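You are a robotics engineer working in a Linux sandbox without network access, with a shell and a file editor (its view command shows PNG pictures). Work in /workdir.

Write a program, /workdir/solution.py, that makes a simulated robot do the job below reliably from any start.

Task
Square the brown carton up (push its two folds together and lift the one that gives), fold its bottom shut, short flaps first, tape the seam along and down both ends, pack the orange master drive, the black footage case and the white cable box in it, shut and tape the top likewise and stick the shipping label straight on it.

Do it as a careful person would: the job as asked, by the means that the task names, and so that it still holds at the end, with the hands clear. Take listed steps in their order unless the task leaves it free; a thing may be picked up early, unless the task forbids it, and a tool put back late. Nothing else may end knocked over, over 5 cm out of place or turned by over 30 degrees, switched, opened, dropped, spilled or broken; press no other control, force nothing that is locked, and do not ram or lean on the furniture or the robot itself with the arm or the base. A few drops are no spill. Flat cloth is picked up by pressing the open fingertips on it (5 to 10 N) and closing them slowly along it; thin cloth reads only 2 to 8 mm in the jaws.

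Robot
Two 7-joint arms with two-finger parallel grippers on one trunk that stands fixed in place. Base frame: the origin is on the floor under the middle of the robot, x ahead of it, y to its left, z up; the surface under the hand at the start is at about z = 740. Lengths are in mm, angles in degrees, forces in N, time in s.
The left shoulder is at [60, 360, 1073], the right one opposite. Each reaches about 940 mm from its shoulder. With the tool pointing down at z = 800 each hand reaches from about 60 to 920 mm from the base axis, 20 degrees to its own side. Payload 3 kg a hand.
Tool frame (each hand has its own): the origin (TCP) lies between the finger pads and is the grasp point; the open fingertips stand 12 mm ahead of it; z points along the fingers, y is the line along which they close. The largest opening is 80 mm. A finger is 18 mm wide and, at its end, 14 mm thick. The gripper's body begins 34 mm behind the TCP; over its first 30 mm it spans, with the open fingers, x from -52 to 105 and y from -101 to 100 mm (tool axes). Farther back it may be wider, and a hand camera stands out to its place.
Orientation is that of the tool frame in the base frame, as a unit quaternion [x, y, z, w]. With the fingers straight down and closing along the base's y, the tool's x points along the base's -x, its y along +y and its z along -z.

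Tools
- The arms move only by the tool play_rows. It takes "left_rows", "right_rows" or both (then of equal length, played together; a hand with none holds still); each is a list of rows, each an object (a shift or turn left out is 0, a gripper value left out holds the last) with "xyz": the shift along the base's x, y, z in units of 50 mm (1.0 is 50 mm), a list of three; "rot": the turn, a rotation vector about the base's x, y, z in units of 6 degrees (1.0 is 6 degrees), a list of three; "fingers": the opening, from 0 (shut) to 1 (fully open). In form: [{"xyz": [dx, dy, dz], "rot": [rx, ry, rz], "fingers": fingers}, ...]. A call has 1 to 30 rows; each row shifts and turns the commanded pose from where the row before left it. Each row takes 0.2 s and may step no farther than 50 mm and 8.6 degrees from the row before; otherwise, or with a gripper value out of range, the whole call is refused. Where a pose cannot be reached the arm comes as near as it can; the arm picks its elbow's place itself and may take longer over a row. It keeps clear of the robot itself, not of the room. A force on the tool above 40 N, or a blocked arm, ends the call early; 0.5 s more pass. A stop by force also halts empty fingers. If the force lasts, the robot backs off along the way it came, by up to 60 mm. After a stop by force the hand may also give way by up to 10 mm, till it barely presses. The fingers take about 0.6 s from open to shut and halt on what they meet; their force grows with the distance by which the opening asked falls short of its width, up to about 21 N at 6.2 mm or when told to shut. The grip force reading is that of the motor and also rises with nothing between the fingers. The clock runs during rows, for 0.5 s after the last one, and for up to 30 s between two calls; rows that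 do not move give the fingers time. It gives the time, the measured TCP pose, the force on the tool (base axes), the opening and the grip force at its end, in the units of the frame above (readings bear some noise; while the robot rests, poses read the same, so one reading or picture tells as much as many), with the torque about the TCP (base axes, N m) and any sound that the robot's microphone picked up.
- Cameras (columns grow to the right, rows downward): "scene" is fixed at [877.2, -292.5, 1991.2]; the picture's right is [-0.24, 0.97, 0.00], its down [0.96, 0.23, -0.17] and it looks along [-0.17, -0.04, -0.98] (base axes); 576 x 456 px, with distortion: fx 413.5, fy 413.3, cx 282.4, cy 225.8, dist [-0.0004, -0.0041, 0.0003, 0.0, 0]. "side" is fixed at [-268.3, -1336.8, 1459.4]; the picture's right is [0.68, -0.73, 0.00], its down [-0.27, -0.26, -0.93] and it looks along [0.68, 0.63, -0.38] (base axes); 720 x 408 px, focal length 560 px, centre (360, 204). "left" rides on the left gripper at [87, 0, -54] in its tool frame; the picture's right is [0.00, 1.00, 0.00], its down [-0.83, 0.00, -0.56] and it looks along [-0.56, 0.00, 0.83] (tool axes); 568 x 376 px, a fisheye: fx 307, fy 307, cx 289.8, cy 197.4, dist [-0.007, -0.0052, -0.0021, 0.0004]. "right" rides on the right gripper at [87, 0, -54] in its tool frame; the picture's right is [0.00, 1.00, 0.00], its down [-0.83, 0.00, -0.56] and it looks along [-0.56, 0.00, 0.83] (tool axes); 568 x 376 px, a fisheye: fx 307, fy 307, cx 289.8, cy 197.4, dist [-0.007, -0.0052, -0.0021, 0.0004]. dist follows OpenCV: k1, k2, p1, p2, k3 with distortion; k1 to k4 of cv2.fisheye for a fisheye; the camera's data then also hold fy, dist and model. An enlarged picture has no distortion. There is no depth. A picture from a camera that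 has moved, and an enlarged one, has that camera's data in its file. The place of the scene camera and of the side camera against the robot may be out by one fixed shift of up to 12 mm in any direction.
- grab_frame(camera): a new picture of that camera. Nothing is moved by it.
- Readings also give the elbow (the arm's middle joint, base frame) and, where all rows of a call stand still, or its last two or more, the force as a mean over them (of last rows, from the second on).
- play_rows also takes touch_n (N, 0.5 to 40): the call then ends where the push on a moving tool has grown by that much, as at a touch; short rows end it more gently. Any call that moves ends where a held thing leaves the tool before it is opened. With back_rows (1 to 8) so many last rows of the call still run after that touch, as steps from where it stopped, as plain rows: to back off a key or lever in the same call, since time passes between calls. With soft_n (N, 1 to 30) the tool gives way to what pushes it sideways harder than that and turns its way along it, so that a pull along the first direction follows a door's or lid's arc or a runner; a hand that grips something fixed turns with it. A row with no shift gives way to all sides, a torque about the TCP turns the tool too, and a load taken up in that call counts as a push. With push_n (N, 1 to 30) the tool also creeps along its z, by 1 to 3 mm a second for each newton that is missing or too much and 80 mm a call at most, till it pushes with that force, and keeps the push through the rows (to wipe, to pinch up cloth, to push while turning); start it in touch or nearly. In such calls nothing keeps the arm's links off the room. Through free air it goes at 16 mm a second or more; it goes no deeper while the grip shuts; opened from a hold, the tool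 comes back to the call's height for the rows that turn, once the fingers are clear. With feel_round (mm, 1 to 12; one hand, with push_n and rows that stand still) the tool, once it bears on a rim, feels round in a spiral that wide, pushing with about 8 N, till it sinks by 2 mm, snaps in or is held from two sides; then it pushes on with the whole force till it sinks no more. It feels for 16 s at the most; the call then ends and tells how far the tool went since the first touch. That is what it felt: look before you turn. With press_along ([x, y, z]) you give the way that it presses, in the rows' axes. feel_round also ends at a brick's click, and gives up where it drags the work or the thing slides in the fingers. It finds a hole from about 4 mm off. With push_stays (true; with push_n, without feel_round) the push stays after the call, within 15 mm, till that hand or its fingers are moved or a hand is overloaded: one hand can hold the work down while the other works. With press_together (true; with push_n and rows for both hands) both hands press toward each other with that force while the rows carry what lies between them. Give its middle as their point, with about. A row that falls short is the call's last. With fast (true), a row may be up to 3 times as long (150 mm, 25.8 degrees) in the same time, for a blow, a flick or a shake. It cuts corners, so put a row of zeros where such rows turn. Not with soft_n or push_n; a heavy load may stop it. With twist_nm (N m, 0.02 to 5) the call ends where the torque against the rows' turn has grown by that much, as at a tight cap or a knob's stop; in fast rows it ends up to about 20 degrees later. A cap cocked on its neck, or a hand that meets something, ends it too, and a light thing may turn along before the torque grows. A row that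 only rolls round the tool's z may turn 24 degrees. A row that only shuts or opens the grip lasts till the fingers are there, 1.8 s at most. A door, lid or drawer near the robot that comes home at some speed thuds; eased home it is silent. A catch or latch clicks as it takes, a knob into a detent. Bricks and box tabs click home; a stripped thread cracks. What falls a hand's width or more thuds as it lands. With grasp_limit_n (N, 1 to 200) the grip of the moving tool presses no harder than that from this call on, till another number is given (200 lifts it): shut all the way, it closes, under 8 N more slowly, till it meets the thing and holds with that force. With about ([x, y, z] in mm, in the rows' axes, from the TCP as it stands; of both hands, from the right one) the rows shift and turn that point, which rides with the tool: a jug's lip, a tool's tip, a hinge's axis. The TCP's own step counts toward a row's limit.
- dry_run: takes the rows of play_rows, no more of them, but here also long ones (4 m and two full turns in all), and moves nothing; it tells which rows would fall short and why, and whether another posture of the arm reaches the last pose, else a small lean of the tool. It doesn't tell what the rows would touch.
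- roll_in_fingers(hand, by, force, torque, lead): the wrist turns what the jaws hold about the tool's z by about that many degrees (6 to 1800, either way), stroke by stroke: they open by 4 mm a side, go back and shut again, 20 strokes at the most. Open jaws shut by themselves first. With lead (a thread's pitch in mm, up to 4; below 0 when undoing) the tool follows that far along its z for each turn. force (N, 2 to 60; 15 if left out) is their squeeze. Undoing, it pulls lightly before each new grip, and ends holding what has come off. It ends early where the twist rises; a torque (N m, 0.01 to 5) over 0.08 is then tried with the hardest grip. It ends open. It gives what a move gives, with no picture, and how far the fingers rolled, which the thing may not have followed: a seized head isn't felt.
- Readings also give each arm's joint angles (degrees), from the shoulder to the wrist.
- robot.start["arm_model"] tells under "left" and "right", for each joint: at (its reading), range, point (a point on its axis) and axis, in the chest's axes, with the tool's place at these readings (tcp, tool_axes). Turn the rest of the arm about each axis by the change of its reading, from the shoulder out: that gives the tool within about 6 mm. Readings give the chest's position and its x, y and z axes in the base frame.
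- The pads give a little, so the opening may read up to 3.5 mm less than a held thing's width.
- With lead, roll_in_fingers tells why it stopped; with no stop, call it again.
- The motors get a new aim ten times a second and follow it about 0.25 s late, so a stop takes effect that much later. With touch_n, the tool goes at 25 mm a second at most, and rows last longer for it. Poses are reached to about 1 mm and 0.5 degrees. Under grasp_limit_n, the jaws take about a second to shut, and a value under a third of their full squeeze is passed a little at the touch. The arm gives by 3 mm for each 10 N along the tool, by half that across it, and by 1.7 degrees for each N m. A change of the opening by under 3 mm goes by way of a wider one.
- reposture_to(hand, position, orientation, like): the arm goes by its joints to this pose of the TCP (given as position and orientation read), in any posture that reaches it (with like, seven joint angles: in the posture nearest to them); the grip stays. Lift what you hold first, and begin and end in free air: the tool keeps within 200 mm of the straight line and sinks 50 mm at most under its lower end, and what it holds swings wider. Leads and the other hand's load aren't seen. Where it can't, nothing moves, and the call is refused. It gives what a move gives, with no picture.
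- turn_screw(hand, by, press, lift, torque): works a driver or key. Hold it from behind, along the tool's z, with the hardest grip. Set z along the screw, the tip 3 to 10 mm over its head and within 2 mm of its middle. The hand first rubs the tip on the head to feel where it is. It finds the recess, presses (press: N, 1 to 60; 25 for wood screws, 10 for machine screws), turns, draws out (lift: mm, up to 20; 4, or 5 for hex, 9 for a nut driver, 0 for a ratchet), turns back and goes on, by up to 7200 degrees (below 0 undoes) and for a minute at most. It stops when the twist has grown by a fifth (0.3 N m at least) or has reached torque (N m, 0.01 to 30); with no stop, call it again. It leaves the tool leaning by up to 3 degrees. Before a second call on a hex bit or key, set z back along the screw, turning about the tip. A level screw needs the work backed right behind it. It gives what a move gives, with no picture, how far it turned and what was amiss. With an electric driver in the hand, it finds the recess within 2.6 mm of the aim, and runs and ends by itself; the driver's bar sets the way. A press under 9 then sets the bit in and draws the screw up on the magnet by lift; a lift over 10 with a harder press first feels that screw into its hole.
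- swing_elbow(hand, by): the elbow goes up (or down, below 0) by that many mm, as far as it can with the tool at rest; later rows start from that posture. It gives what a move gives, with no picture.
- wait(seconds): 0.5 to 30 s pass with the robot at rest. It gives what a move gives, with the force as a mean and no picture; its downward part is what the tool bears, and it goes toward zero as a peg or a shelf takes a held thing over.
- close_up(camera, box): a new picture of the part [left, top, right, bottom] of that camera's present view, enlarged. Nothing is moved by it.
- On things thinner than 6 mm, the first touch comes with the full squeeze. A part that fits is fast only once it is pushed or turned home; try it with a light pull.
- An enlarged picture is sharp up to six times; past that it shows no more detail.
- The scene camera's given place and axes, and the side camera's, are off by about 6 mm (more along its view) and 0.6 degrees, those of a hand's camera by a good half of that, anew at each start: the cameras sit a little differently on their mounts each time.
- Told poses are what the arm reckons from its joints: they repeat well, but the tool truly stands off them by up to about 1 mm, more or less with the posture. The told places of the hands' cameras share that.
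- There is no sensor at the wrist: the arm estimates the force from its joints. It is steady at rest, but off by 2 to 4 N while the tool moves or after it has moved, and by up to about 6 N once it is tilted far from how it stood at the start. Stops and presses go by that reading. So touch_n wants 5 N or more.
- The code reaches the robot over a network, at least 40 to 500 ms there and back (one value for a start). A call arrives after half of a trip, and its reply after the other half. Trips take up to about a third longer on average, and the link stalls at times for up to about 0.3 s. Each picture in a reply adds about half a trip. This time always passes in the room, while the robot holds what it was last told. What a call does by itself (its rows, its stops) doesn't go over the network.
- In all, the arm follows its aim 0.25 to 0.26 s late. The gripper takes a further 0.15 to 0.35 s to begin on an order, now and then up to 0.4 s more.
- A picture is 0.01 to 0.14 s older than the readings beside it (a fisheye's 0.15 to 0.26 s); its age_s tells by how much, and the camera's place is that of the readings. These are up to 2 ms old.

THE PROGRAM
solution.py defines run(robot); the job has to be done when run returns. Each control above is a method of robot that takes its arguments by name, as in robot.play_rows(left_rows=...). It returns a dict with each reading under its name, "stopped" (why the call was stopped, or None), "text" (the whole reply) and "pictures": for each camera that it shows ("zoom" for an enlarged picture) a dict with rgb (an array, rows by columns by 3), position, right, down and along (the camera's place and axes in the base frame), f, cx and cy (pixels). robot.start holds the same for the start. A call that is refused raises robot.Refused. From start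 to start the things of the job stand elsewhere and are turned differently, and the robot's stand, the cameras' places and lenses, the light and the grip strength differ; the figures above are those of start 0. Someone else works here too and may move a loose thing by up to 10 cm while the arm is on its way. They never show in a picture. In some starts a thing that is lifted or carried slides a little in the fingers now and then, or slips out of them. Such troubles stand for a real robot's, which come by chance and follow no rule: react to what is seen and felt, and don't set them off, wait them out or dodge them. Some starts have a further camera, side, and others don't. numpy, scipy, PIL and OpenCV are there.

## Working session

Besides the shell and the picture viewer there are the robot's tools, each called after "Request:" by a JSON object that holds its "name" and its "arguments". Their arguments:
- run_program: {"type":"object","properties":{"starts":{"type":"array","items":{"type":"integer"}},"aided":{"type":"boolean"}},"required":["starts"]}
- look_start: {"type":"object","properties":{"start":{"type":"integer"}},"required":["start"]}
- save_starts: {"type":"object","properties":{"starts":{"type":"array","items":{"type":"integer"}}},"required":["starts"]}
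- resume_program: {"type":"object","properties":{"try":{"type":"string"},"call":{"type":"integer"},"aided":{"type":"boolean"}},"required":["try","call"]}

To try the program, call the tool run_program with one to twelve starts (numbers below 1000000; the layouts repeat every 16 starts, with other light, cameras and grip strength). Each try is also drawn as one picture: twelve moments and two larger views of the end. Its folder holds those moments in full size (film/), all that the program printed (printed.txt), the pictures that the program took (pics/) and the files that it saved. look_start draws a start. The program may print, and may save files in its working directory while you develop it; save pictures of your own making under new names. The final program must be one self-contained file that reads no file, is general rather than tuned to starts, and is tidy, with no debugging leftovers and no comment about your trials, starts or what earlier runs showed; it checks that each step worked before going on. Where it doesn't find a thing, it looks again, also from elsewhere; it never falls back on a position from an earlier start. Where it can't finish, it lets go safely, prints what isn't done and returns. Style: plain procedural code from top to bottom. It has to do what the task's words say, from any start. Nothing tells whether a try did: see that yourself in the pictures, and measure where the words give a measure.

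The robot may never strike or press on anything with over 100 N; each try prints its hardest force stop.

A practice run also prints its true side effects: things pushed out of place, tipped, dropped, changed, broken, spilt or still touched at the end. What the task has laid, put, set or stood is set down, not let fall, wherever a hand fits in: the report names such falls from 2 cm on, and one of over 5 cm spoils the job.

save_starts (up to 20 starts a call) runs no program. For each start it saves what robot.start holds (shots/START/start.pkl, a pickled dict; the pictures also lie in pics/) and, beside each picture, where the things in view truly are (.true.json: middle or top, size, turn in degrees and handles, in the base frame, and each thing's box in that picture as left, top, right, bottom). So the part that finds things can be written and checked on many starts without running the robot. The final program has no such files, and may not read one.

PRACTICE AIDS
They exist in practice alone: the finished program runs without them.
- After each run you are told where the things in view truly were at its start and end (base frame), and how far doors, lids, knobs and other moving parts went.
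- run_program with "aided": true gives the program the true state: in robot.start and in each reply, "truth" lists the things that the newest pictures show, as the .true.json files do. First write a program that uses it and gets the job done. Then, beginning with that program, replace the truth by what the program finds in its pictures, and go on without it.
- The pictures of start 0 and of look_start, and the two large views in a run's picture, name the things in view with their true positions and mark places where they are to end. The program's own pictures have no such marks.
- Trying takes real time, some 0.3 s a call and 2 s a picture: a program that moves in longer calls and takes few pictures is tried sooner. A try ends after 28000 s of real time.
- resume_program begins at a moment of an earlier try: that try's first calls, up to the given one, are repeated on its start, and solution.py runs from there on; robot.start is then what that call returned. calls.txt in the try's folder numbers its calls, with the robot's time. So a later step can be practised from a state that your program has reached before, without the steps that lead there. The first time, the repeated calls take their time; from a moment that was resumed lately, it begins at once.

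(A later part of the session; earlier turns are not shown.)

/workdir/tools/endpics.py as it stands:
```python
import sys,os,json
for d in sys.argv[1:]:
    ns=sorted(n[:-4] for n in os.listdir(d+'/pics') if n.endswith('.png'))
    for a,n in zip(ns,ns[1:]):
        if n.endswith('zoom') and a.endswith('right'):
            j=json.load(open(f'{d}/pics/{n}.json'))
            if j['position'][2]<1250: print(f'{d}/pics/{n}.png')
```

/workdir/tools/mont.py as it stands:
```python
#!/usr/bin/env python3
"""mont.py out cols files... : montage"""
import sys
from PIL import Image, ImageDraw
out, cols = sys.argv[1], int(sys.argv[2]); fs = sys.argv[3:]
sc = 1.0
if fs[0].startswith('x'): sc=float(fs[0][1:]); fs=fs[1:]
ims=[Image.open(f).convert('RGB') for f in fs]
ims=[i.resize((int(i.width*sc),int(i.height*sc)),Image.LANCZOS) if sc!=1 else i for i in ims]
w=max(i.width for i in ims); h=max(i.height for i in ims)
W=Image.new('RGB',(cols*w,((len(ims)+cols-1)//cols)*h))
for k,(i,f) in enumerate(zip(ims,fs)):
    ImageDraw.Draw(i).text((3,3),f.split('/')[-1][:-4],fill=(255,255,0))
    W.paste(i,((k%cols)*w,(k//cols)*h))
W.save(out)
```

View /workdir/pics/m095.png

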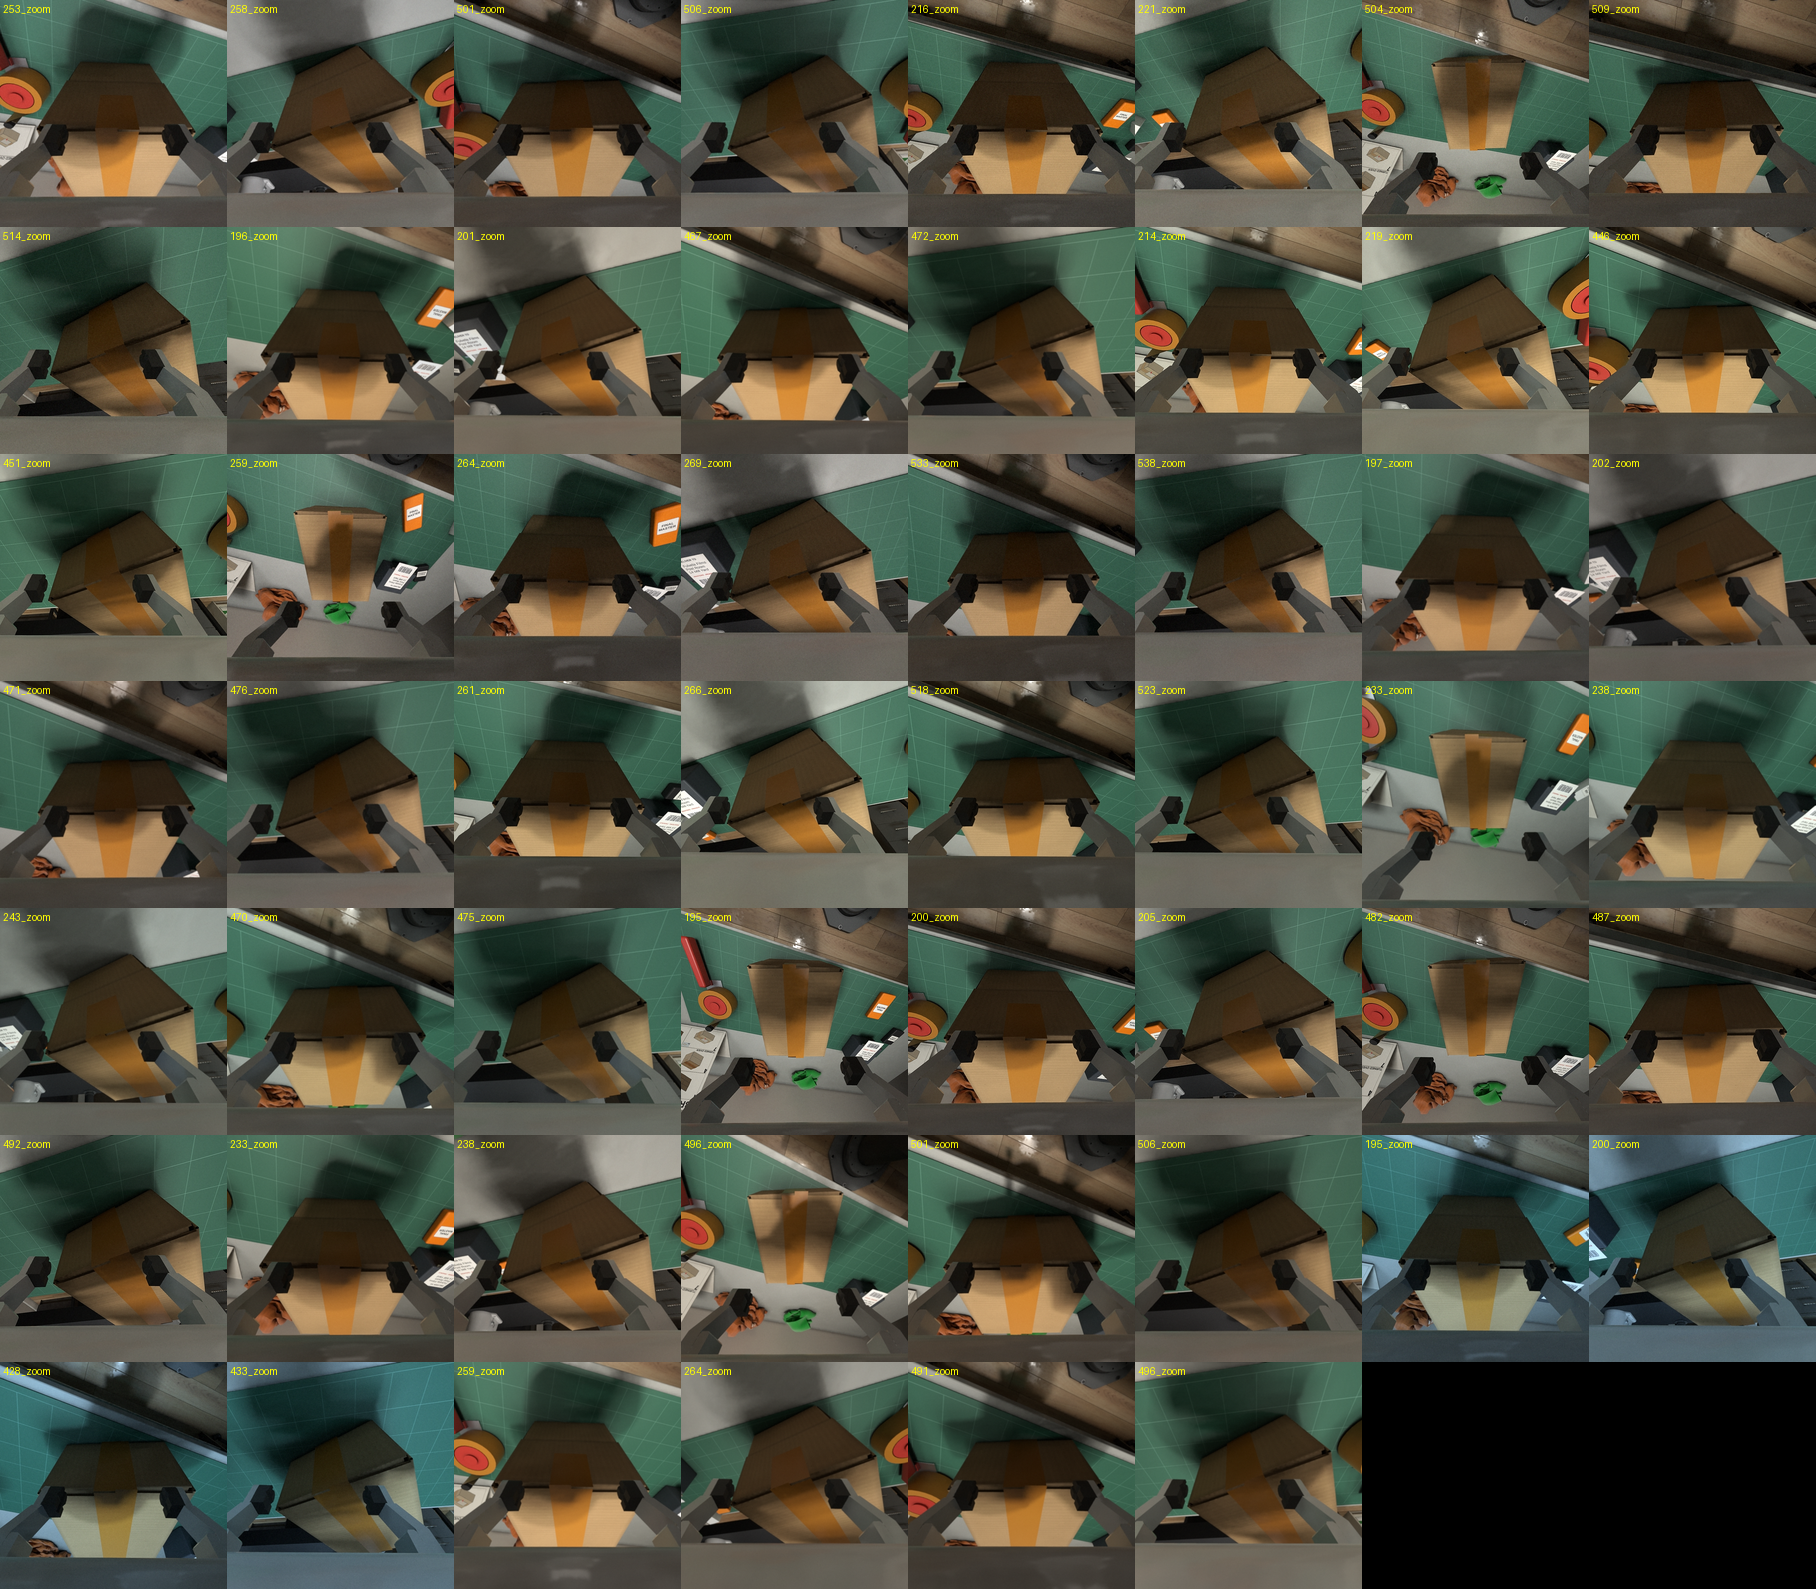

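View /workdir/pics/m095b.png

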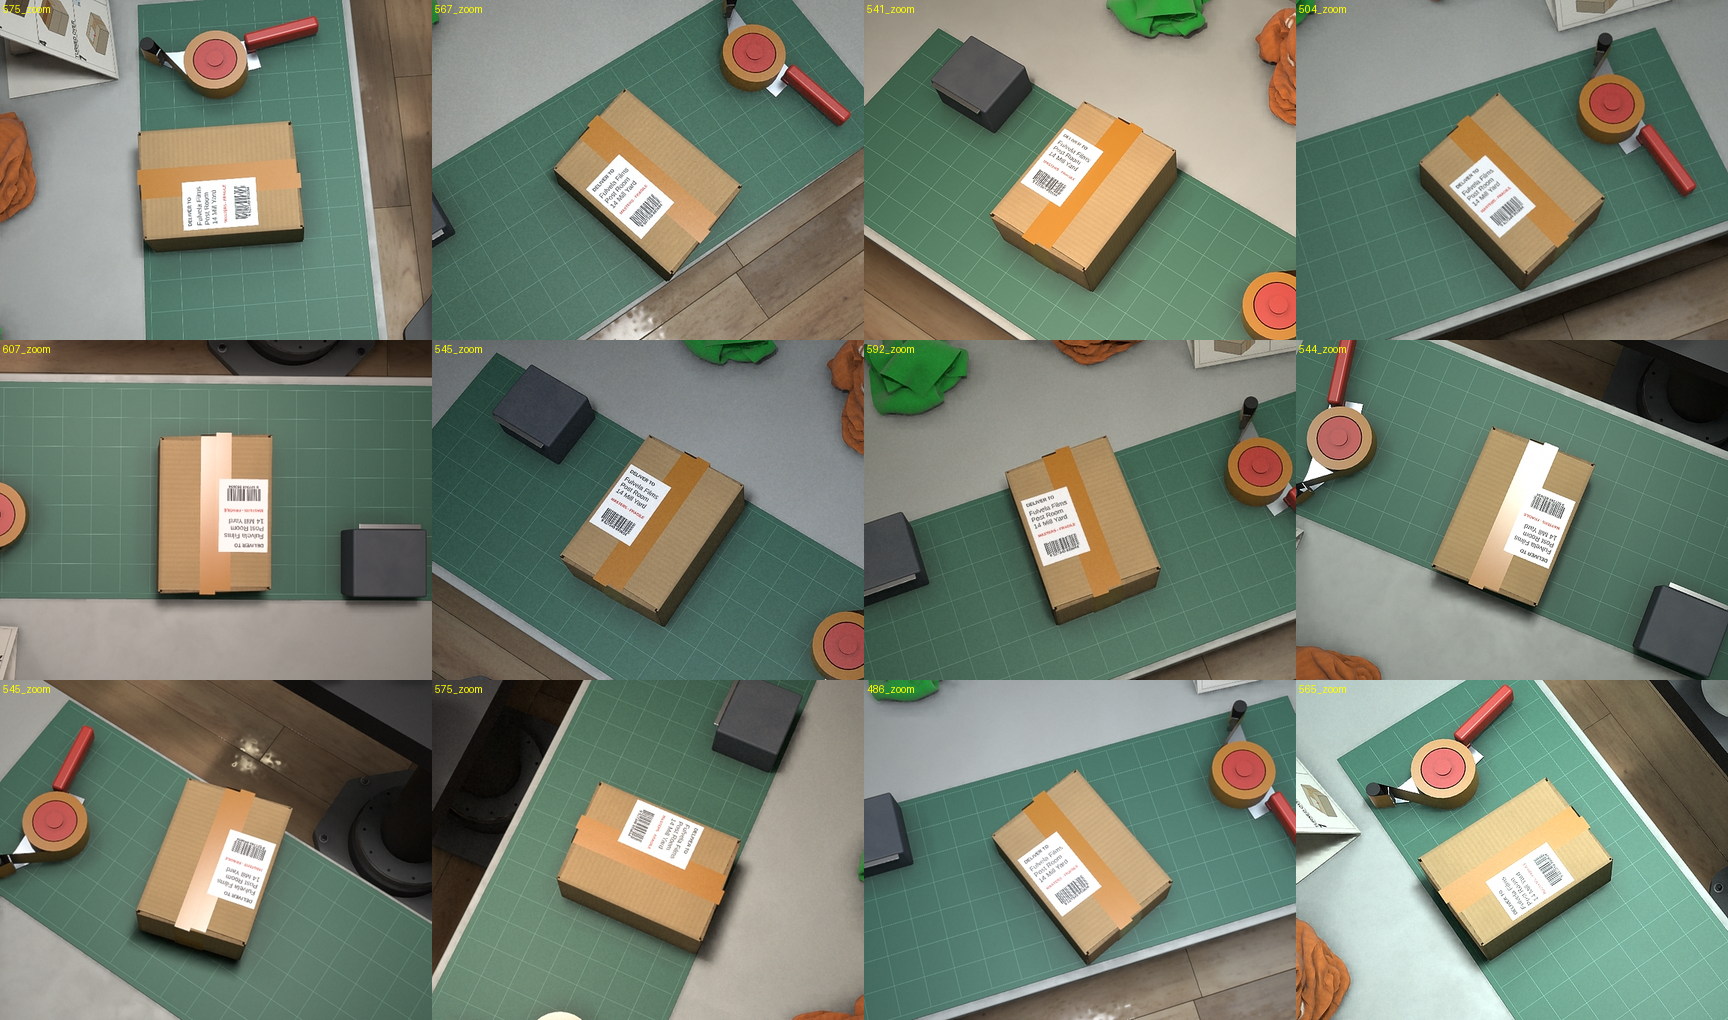

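```bash
cd /workdir && python3 tools/mont.py /workdir/pics/m089.png 8 x0.4 $(python3 tools/endpics.py runs/089_start2*) && python3 tools/mont.py /workdir/pics/m089b.png 4 x0.6 $(for d in runs/089_start2*; do ls $d/pics/*zoom.png | tail -2 | head -1; done) && python3 - <<'E'
import cv2,numpy as np
for n in ('m095','m089'):
    a=cv2.imread(f'/workdir/pics/{n}.png').astype(np.float32)
    cv2.imwrite(f'/workdir/pics/{n}_bright.png',np.clip(a*2.8,0,255).astype(np.uint8))
E
```

```text
(no output)
```

View /workdir/pics/m095_bright.png

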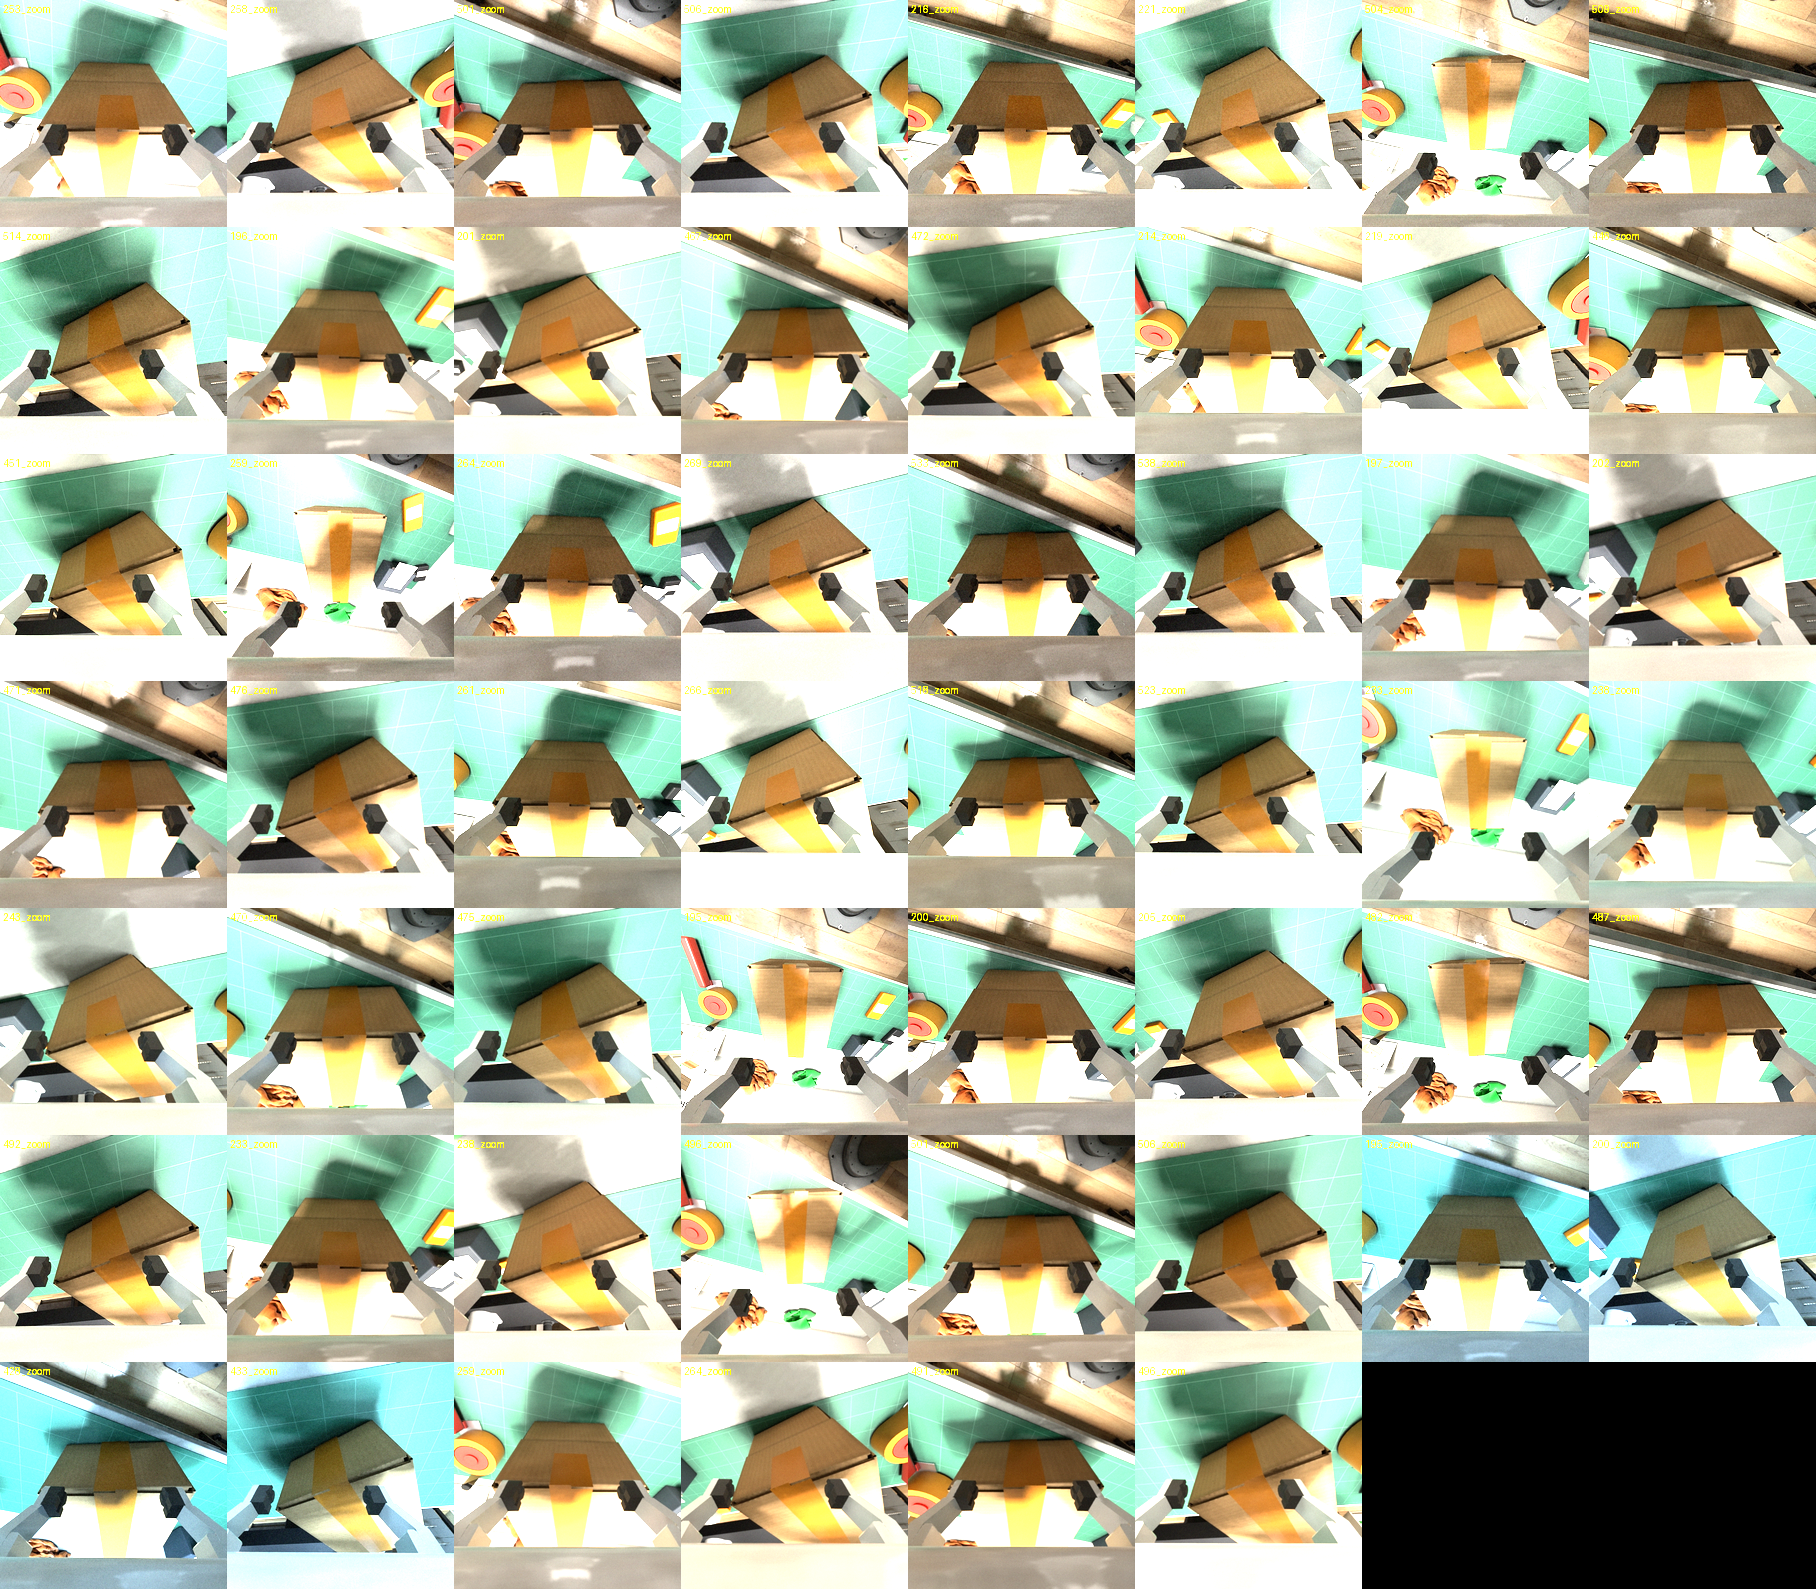

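View /workdir/pics/m089_bright.png

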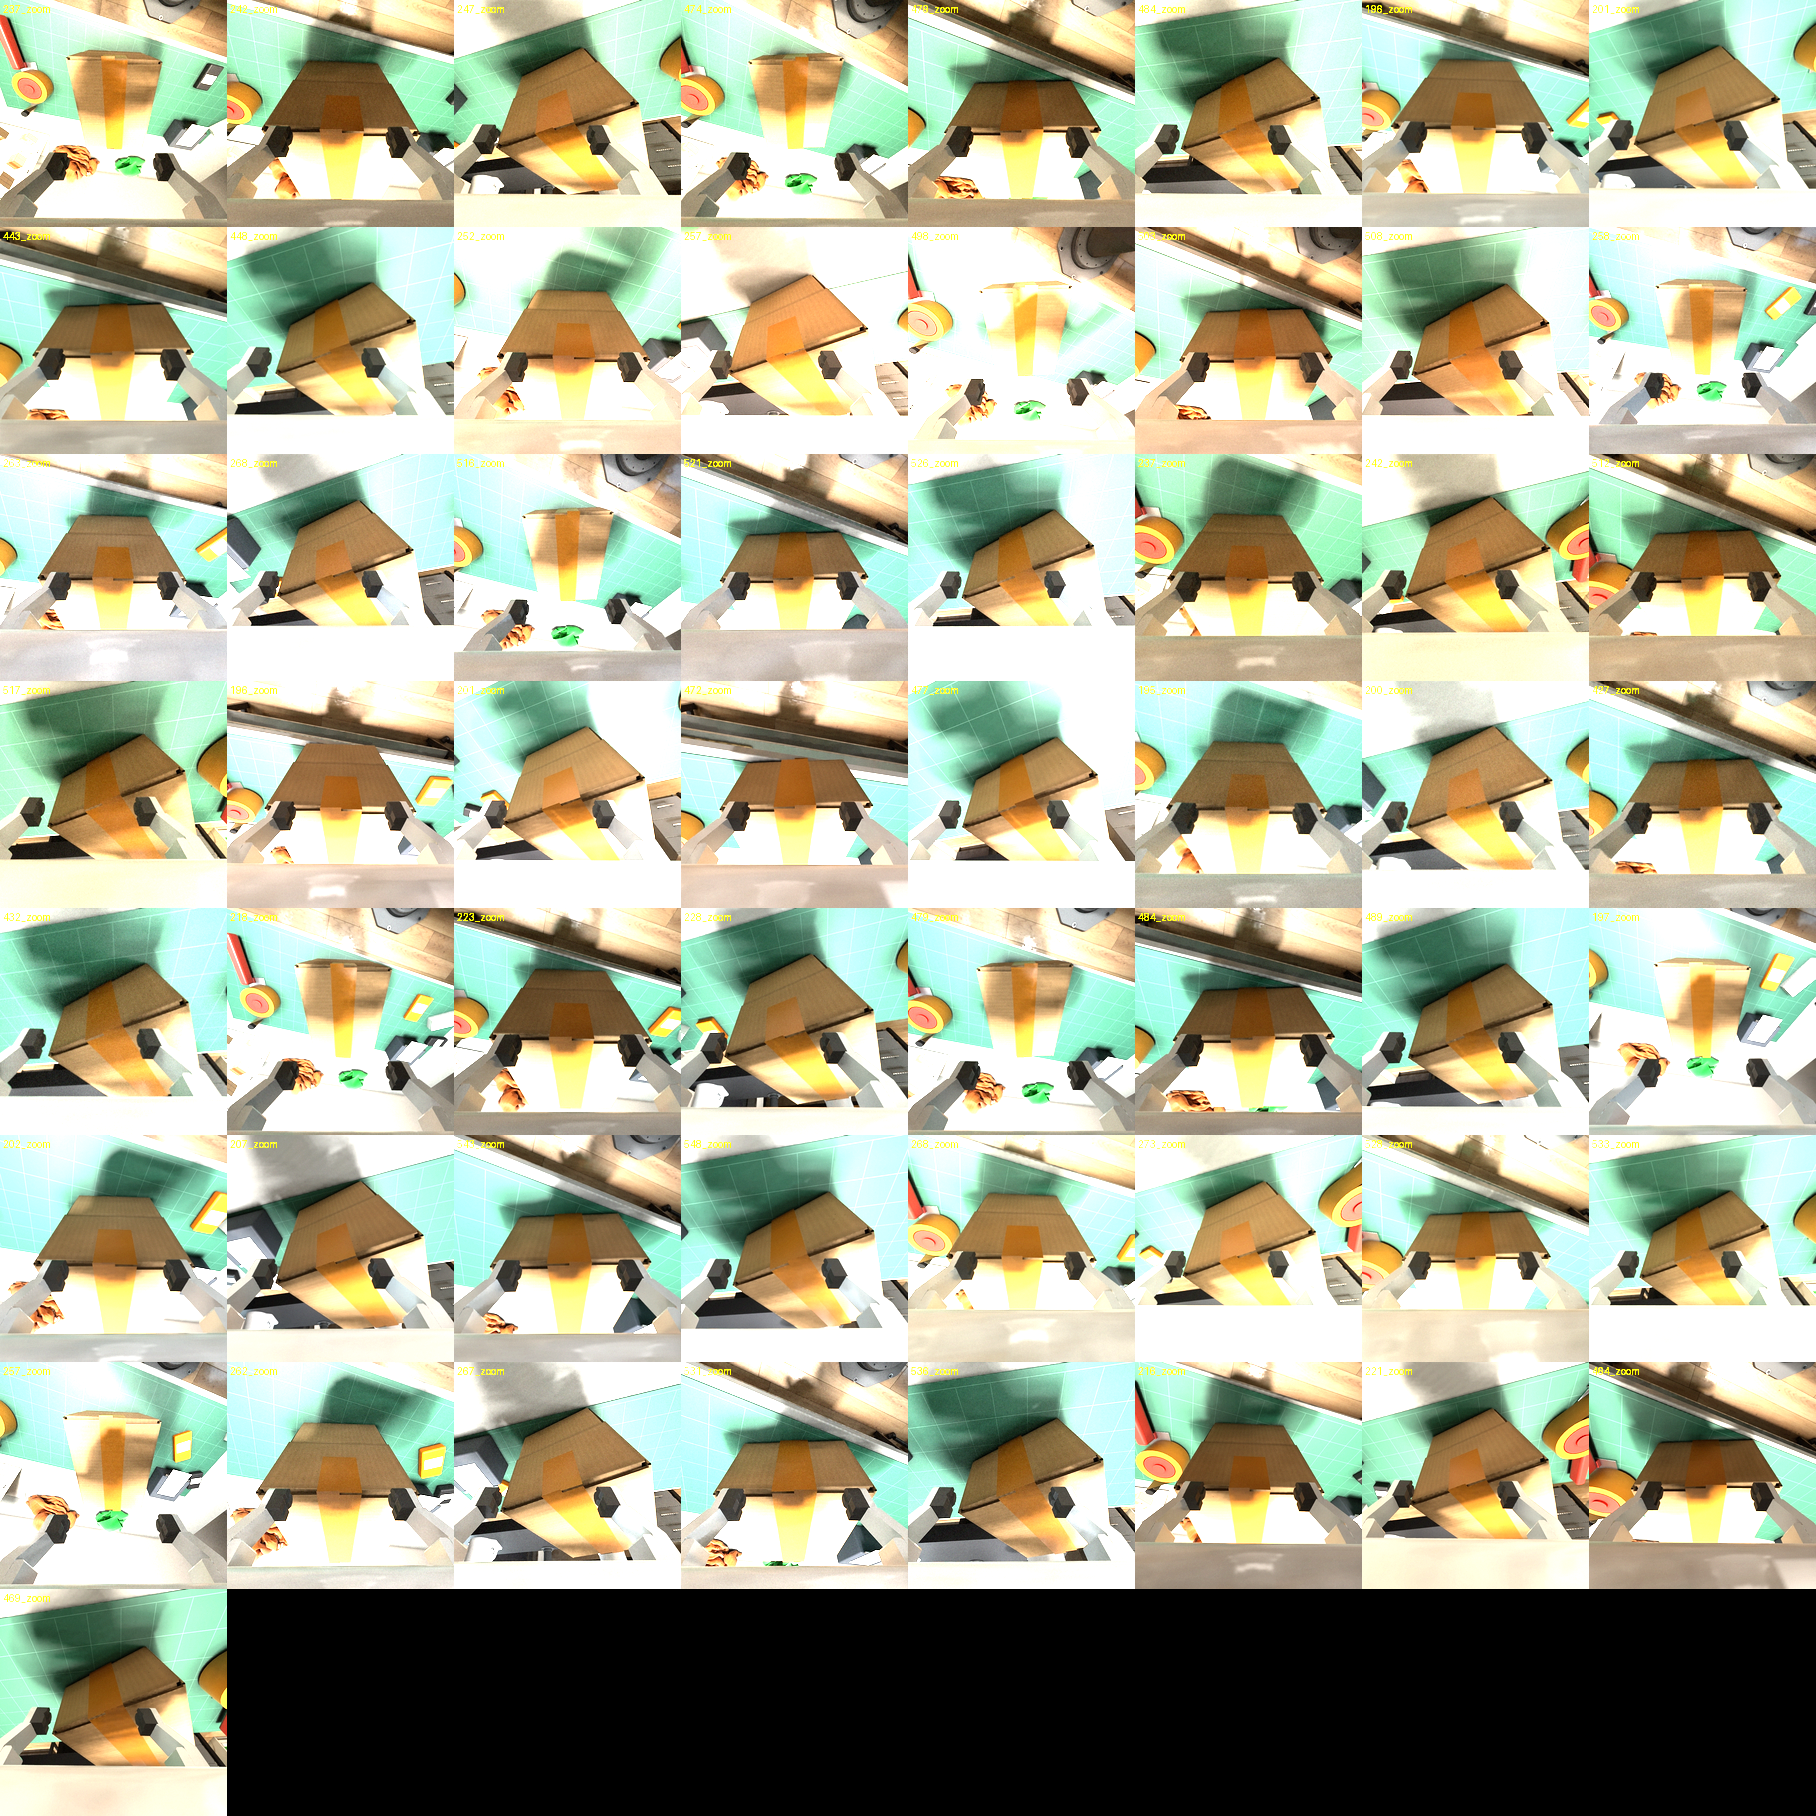

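View /workdir/pics/m089b.png

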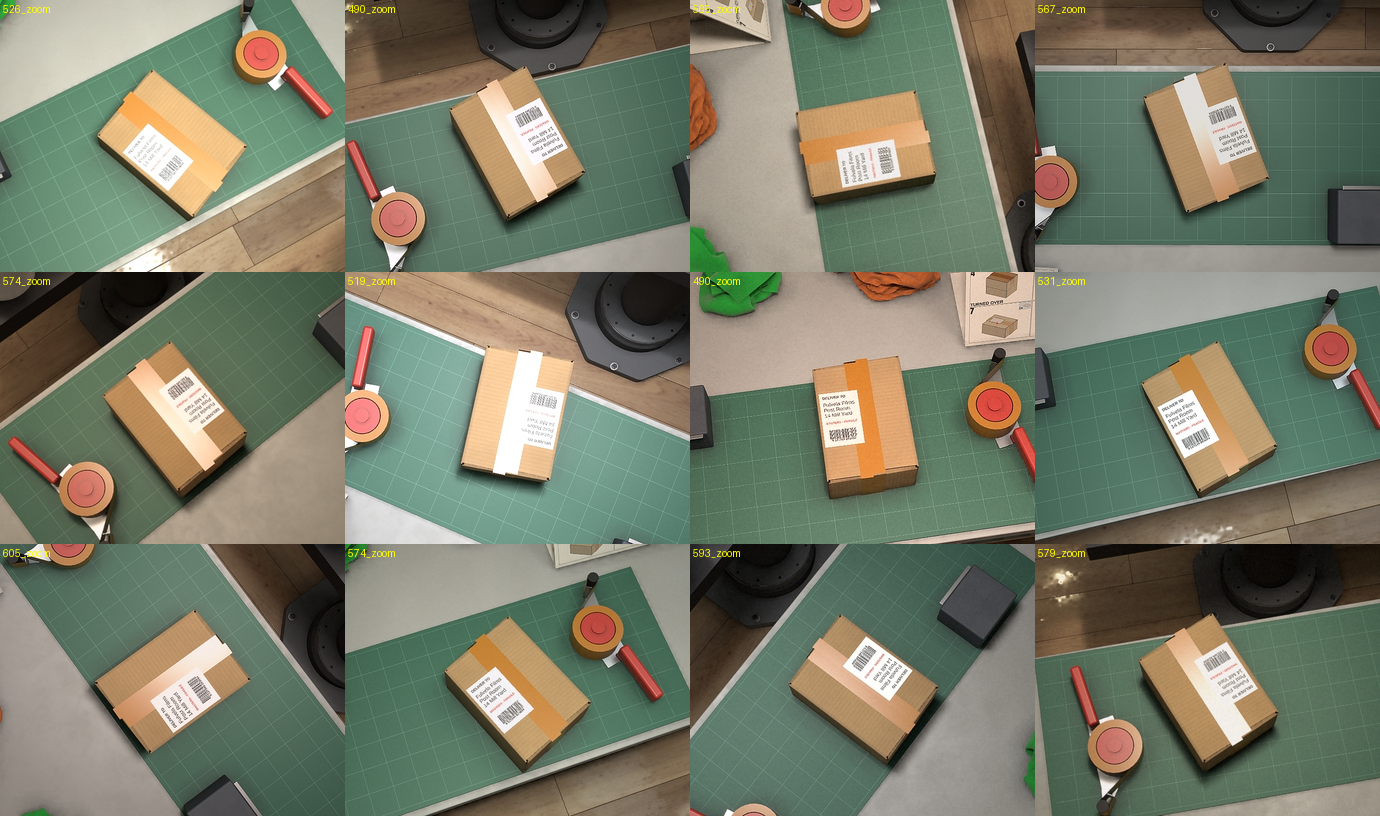

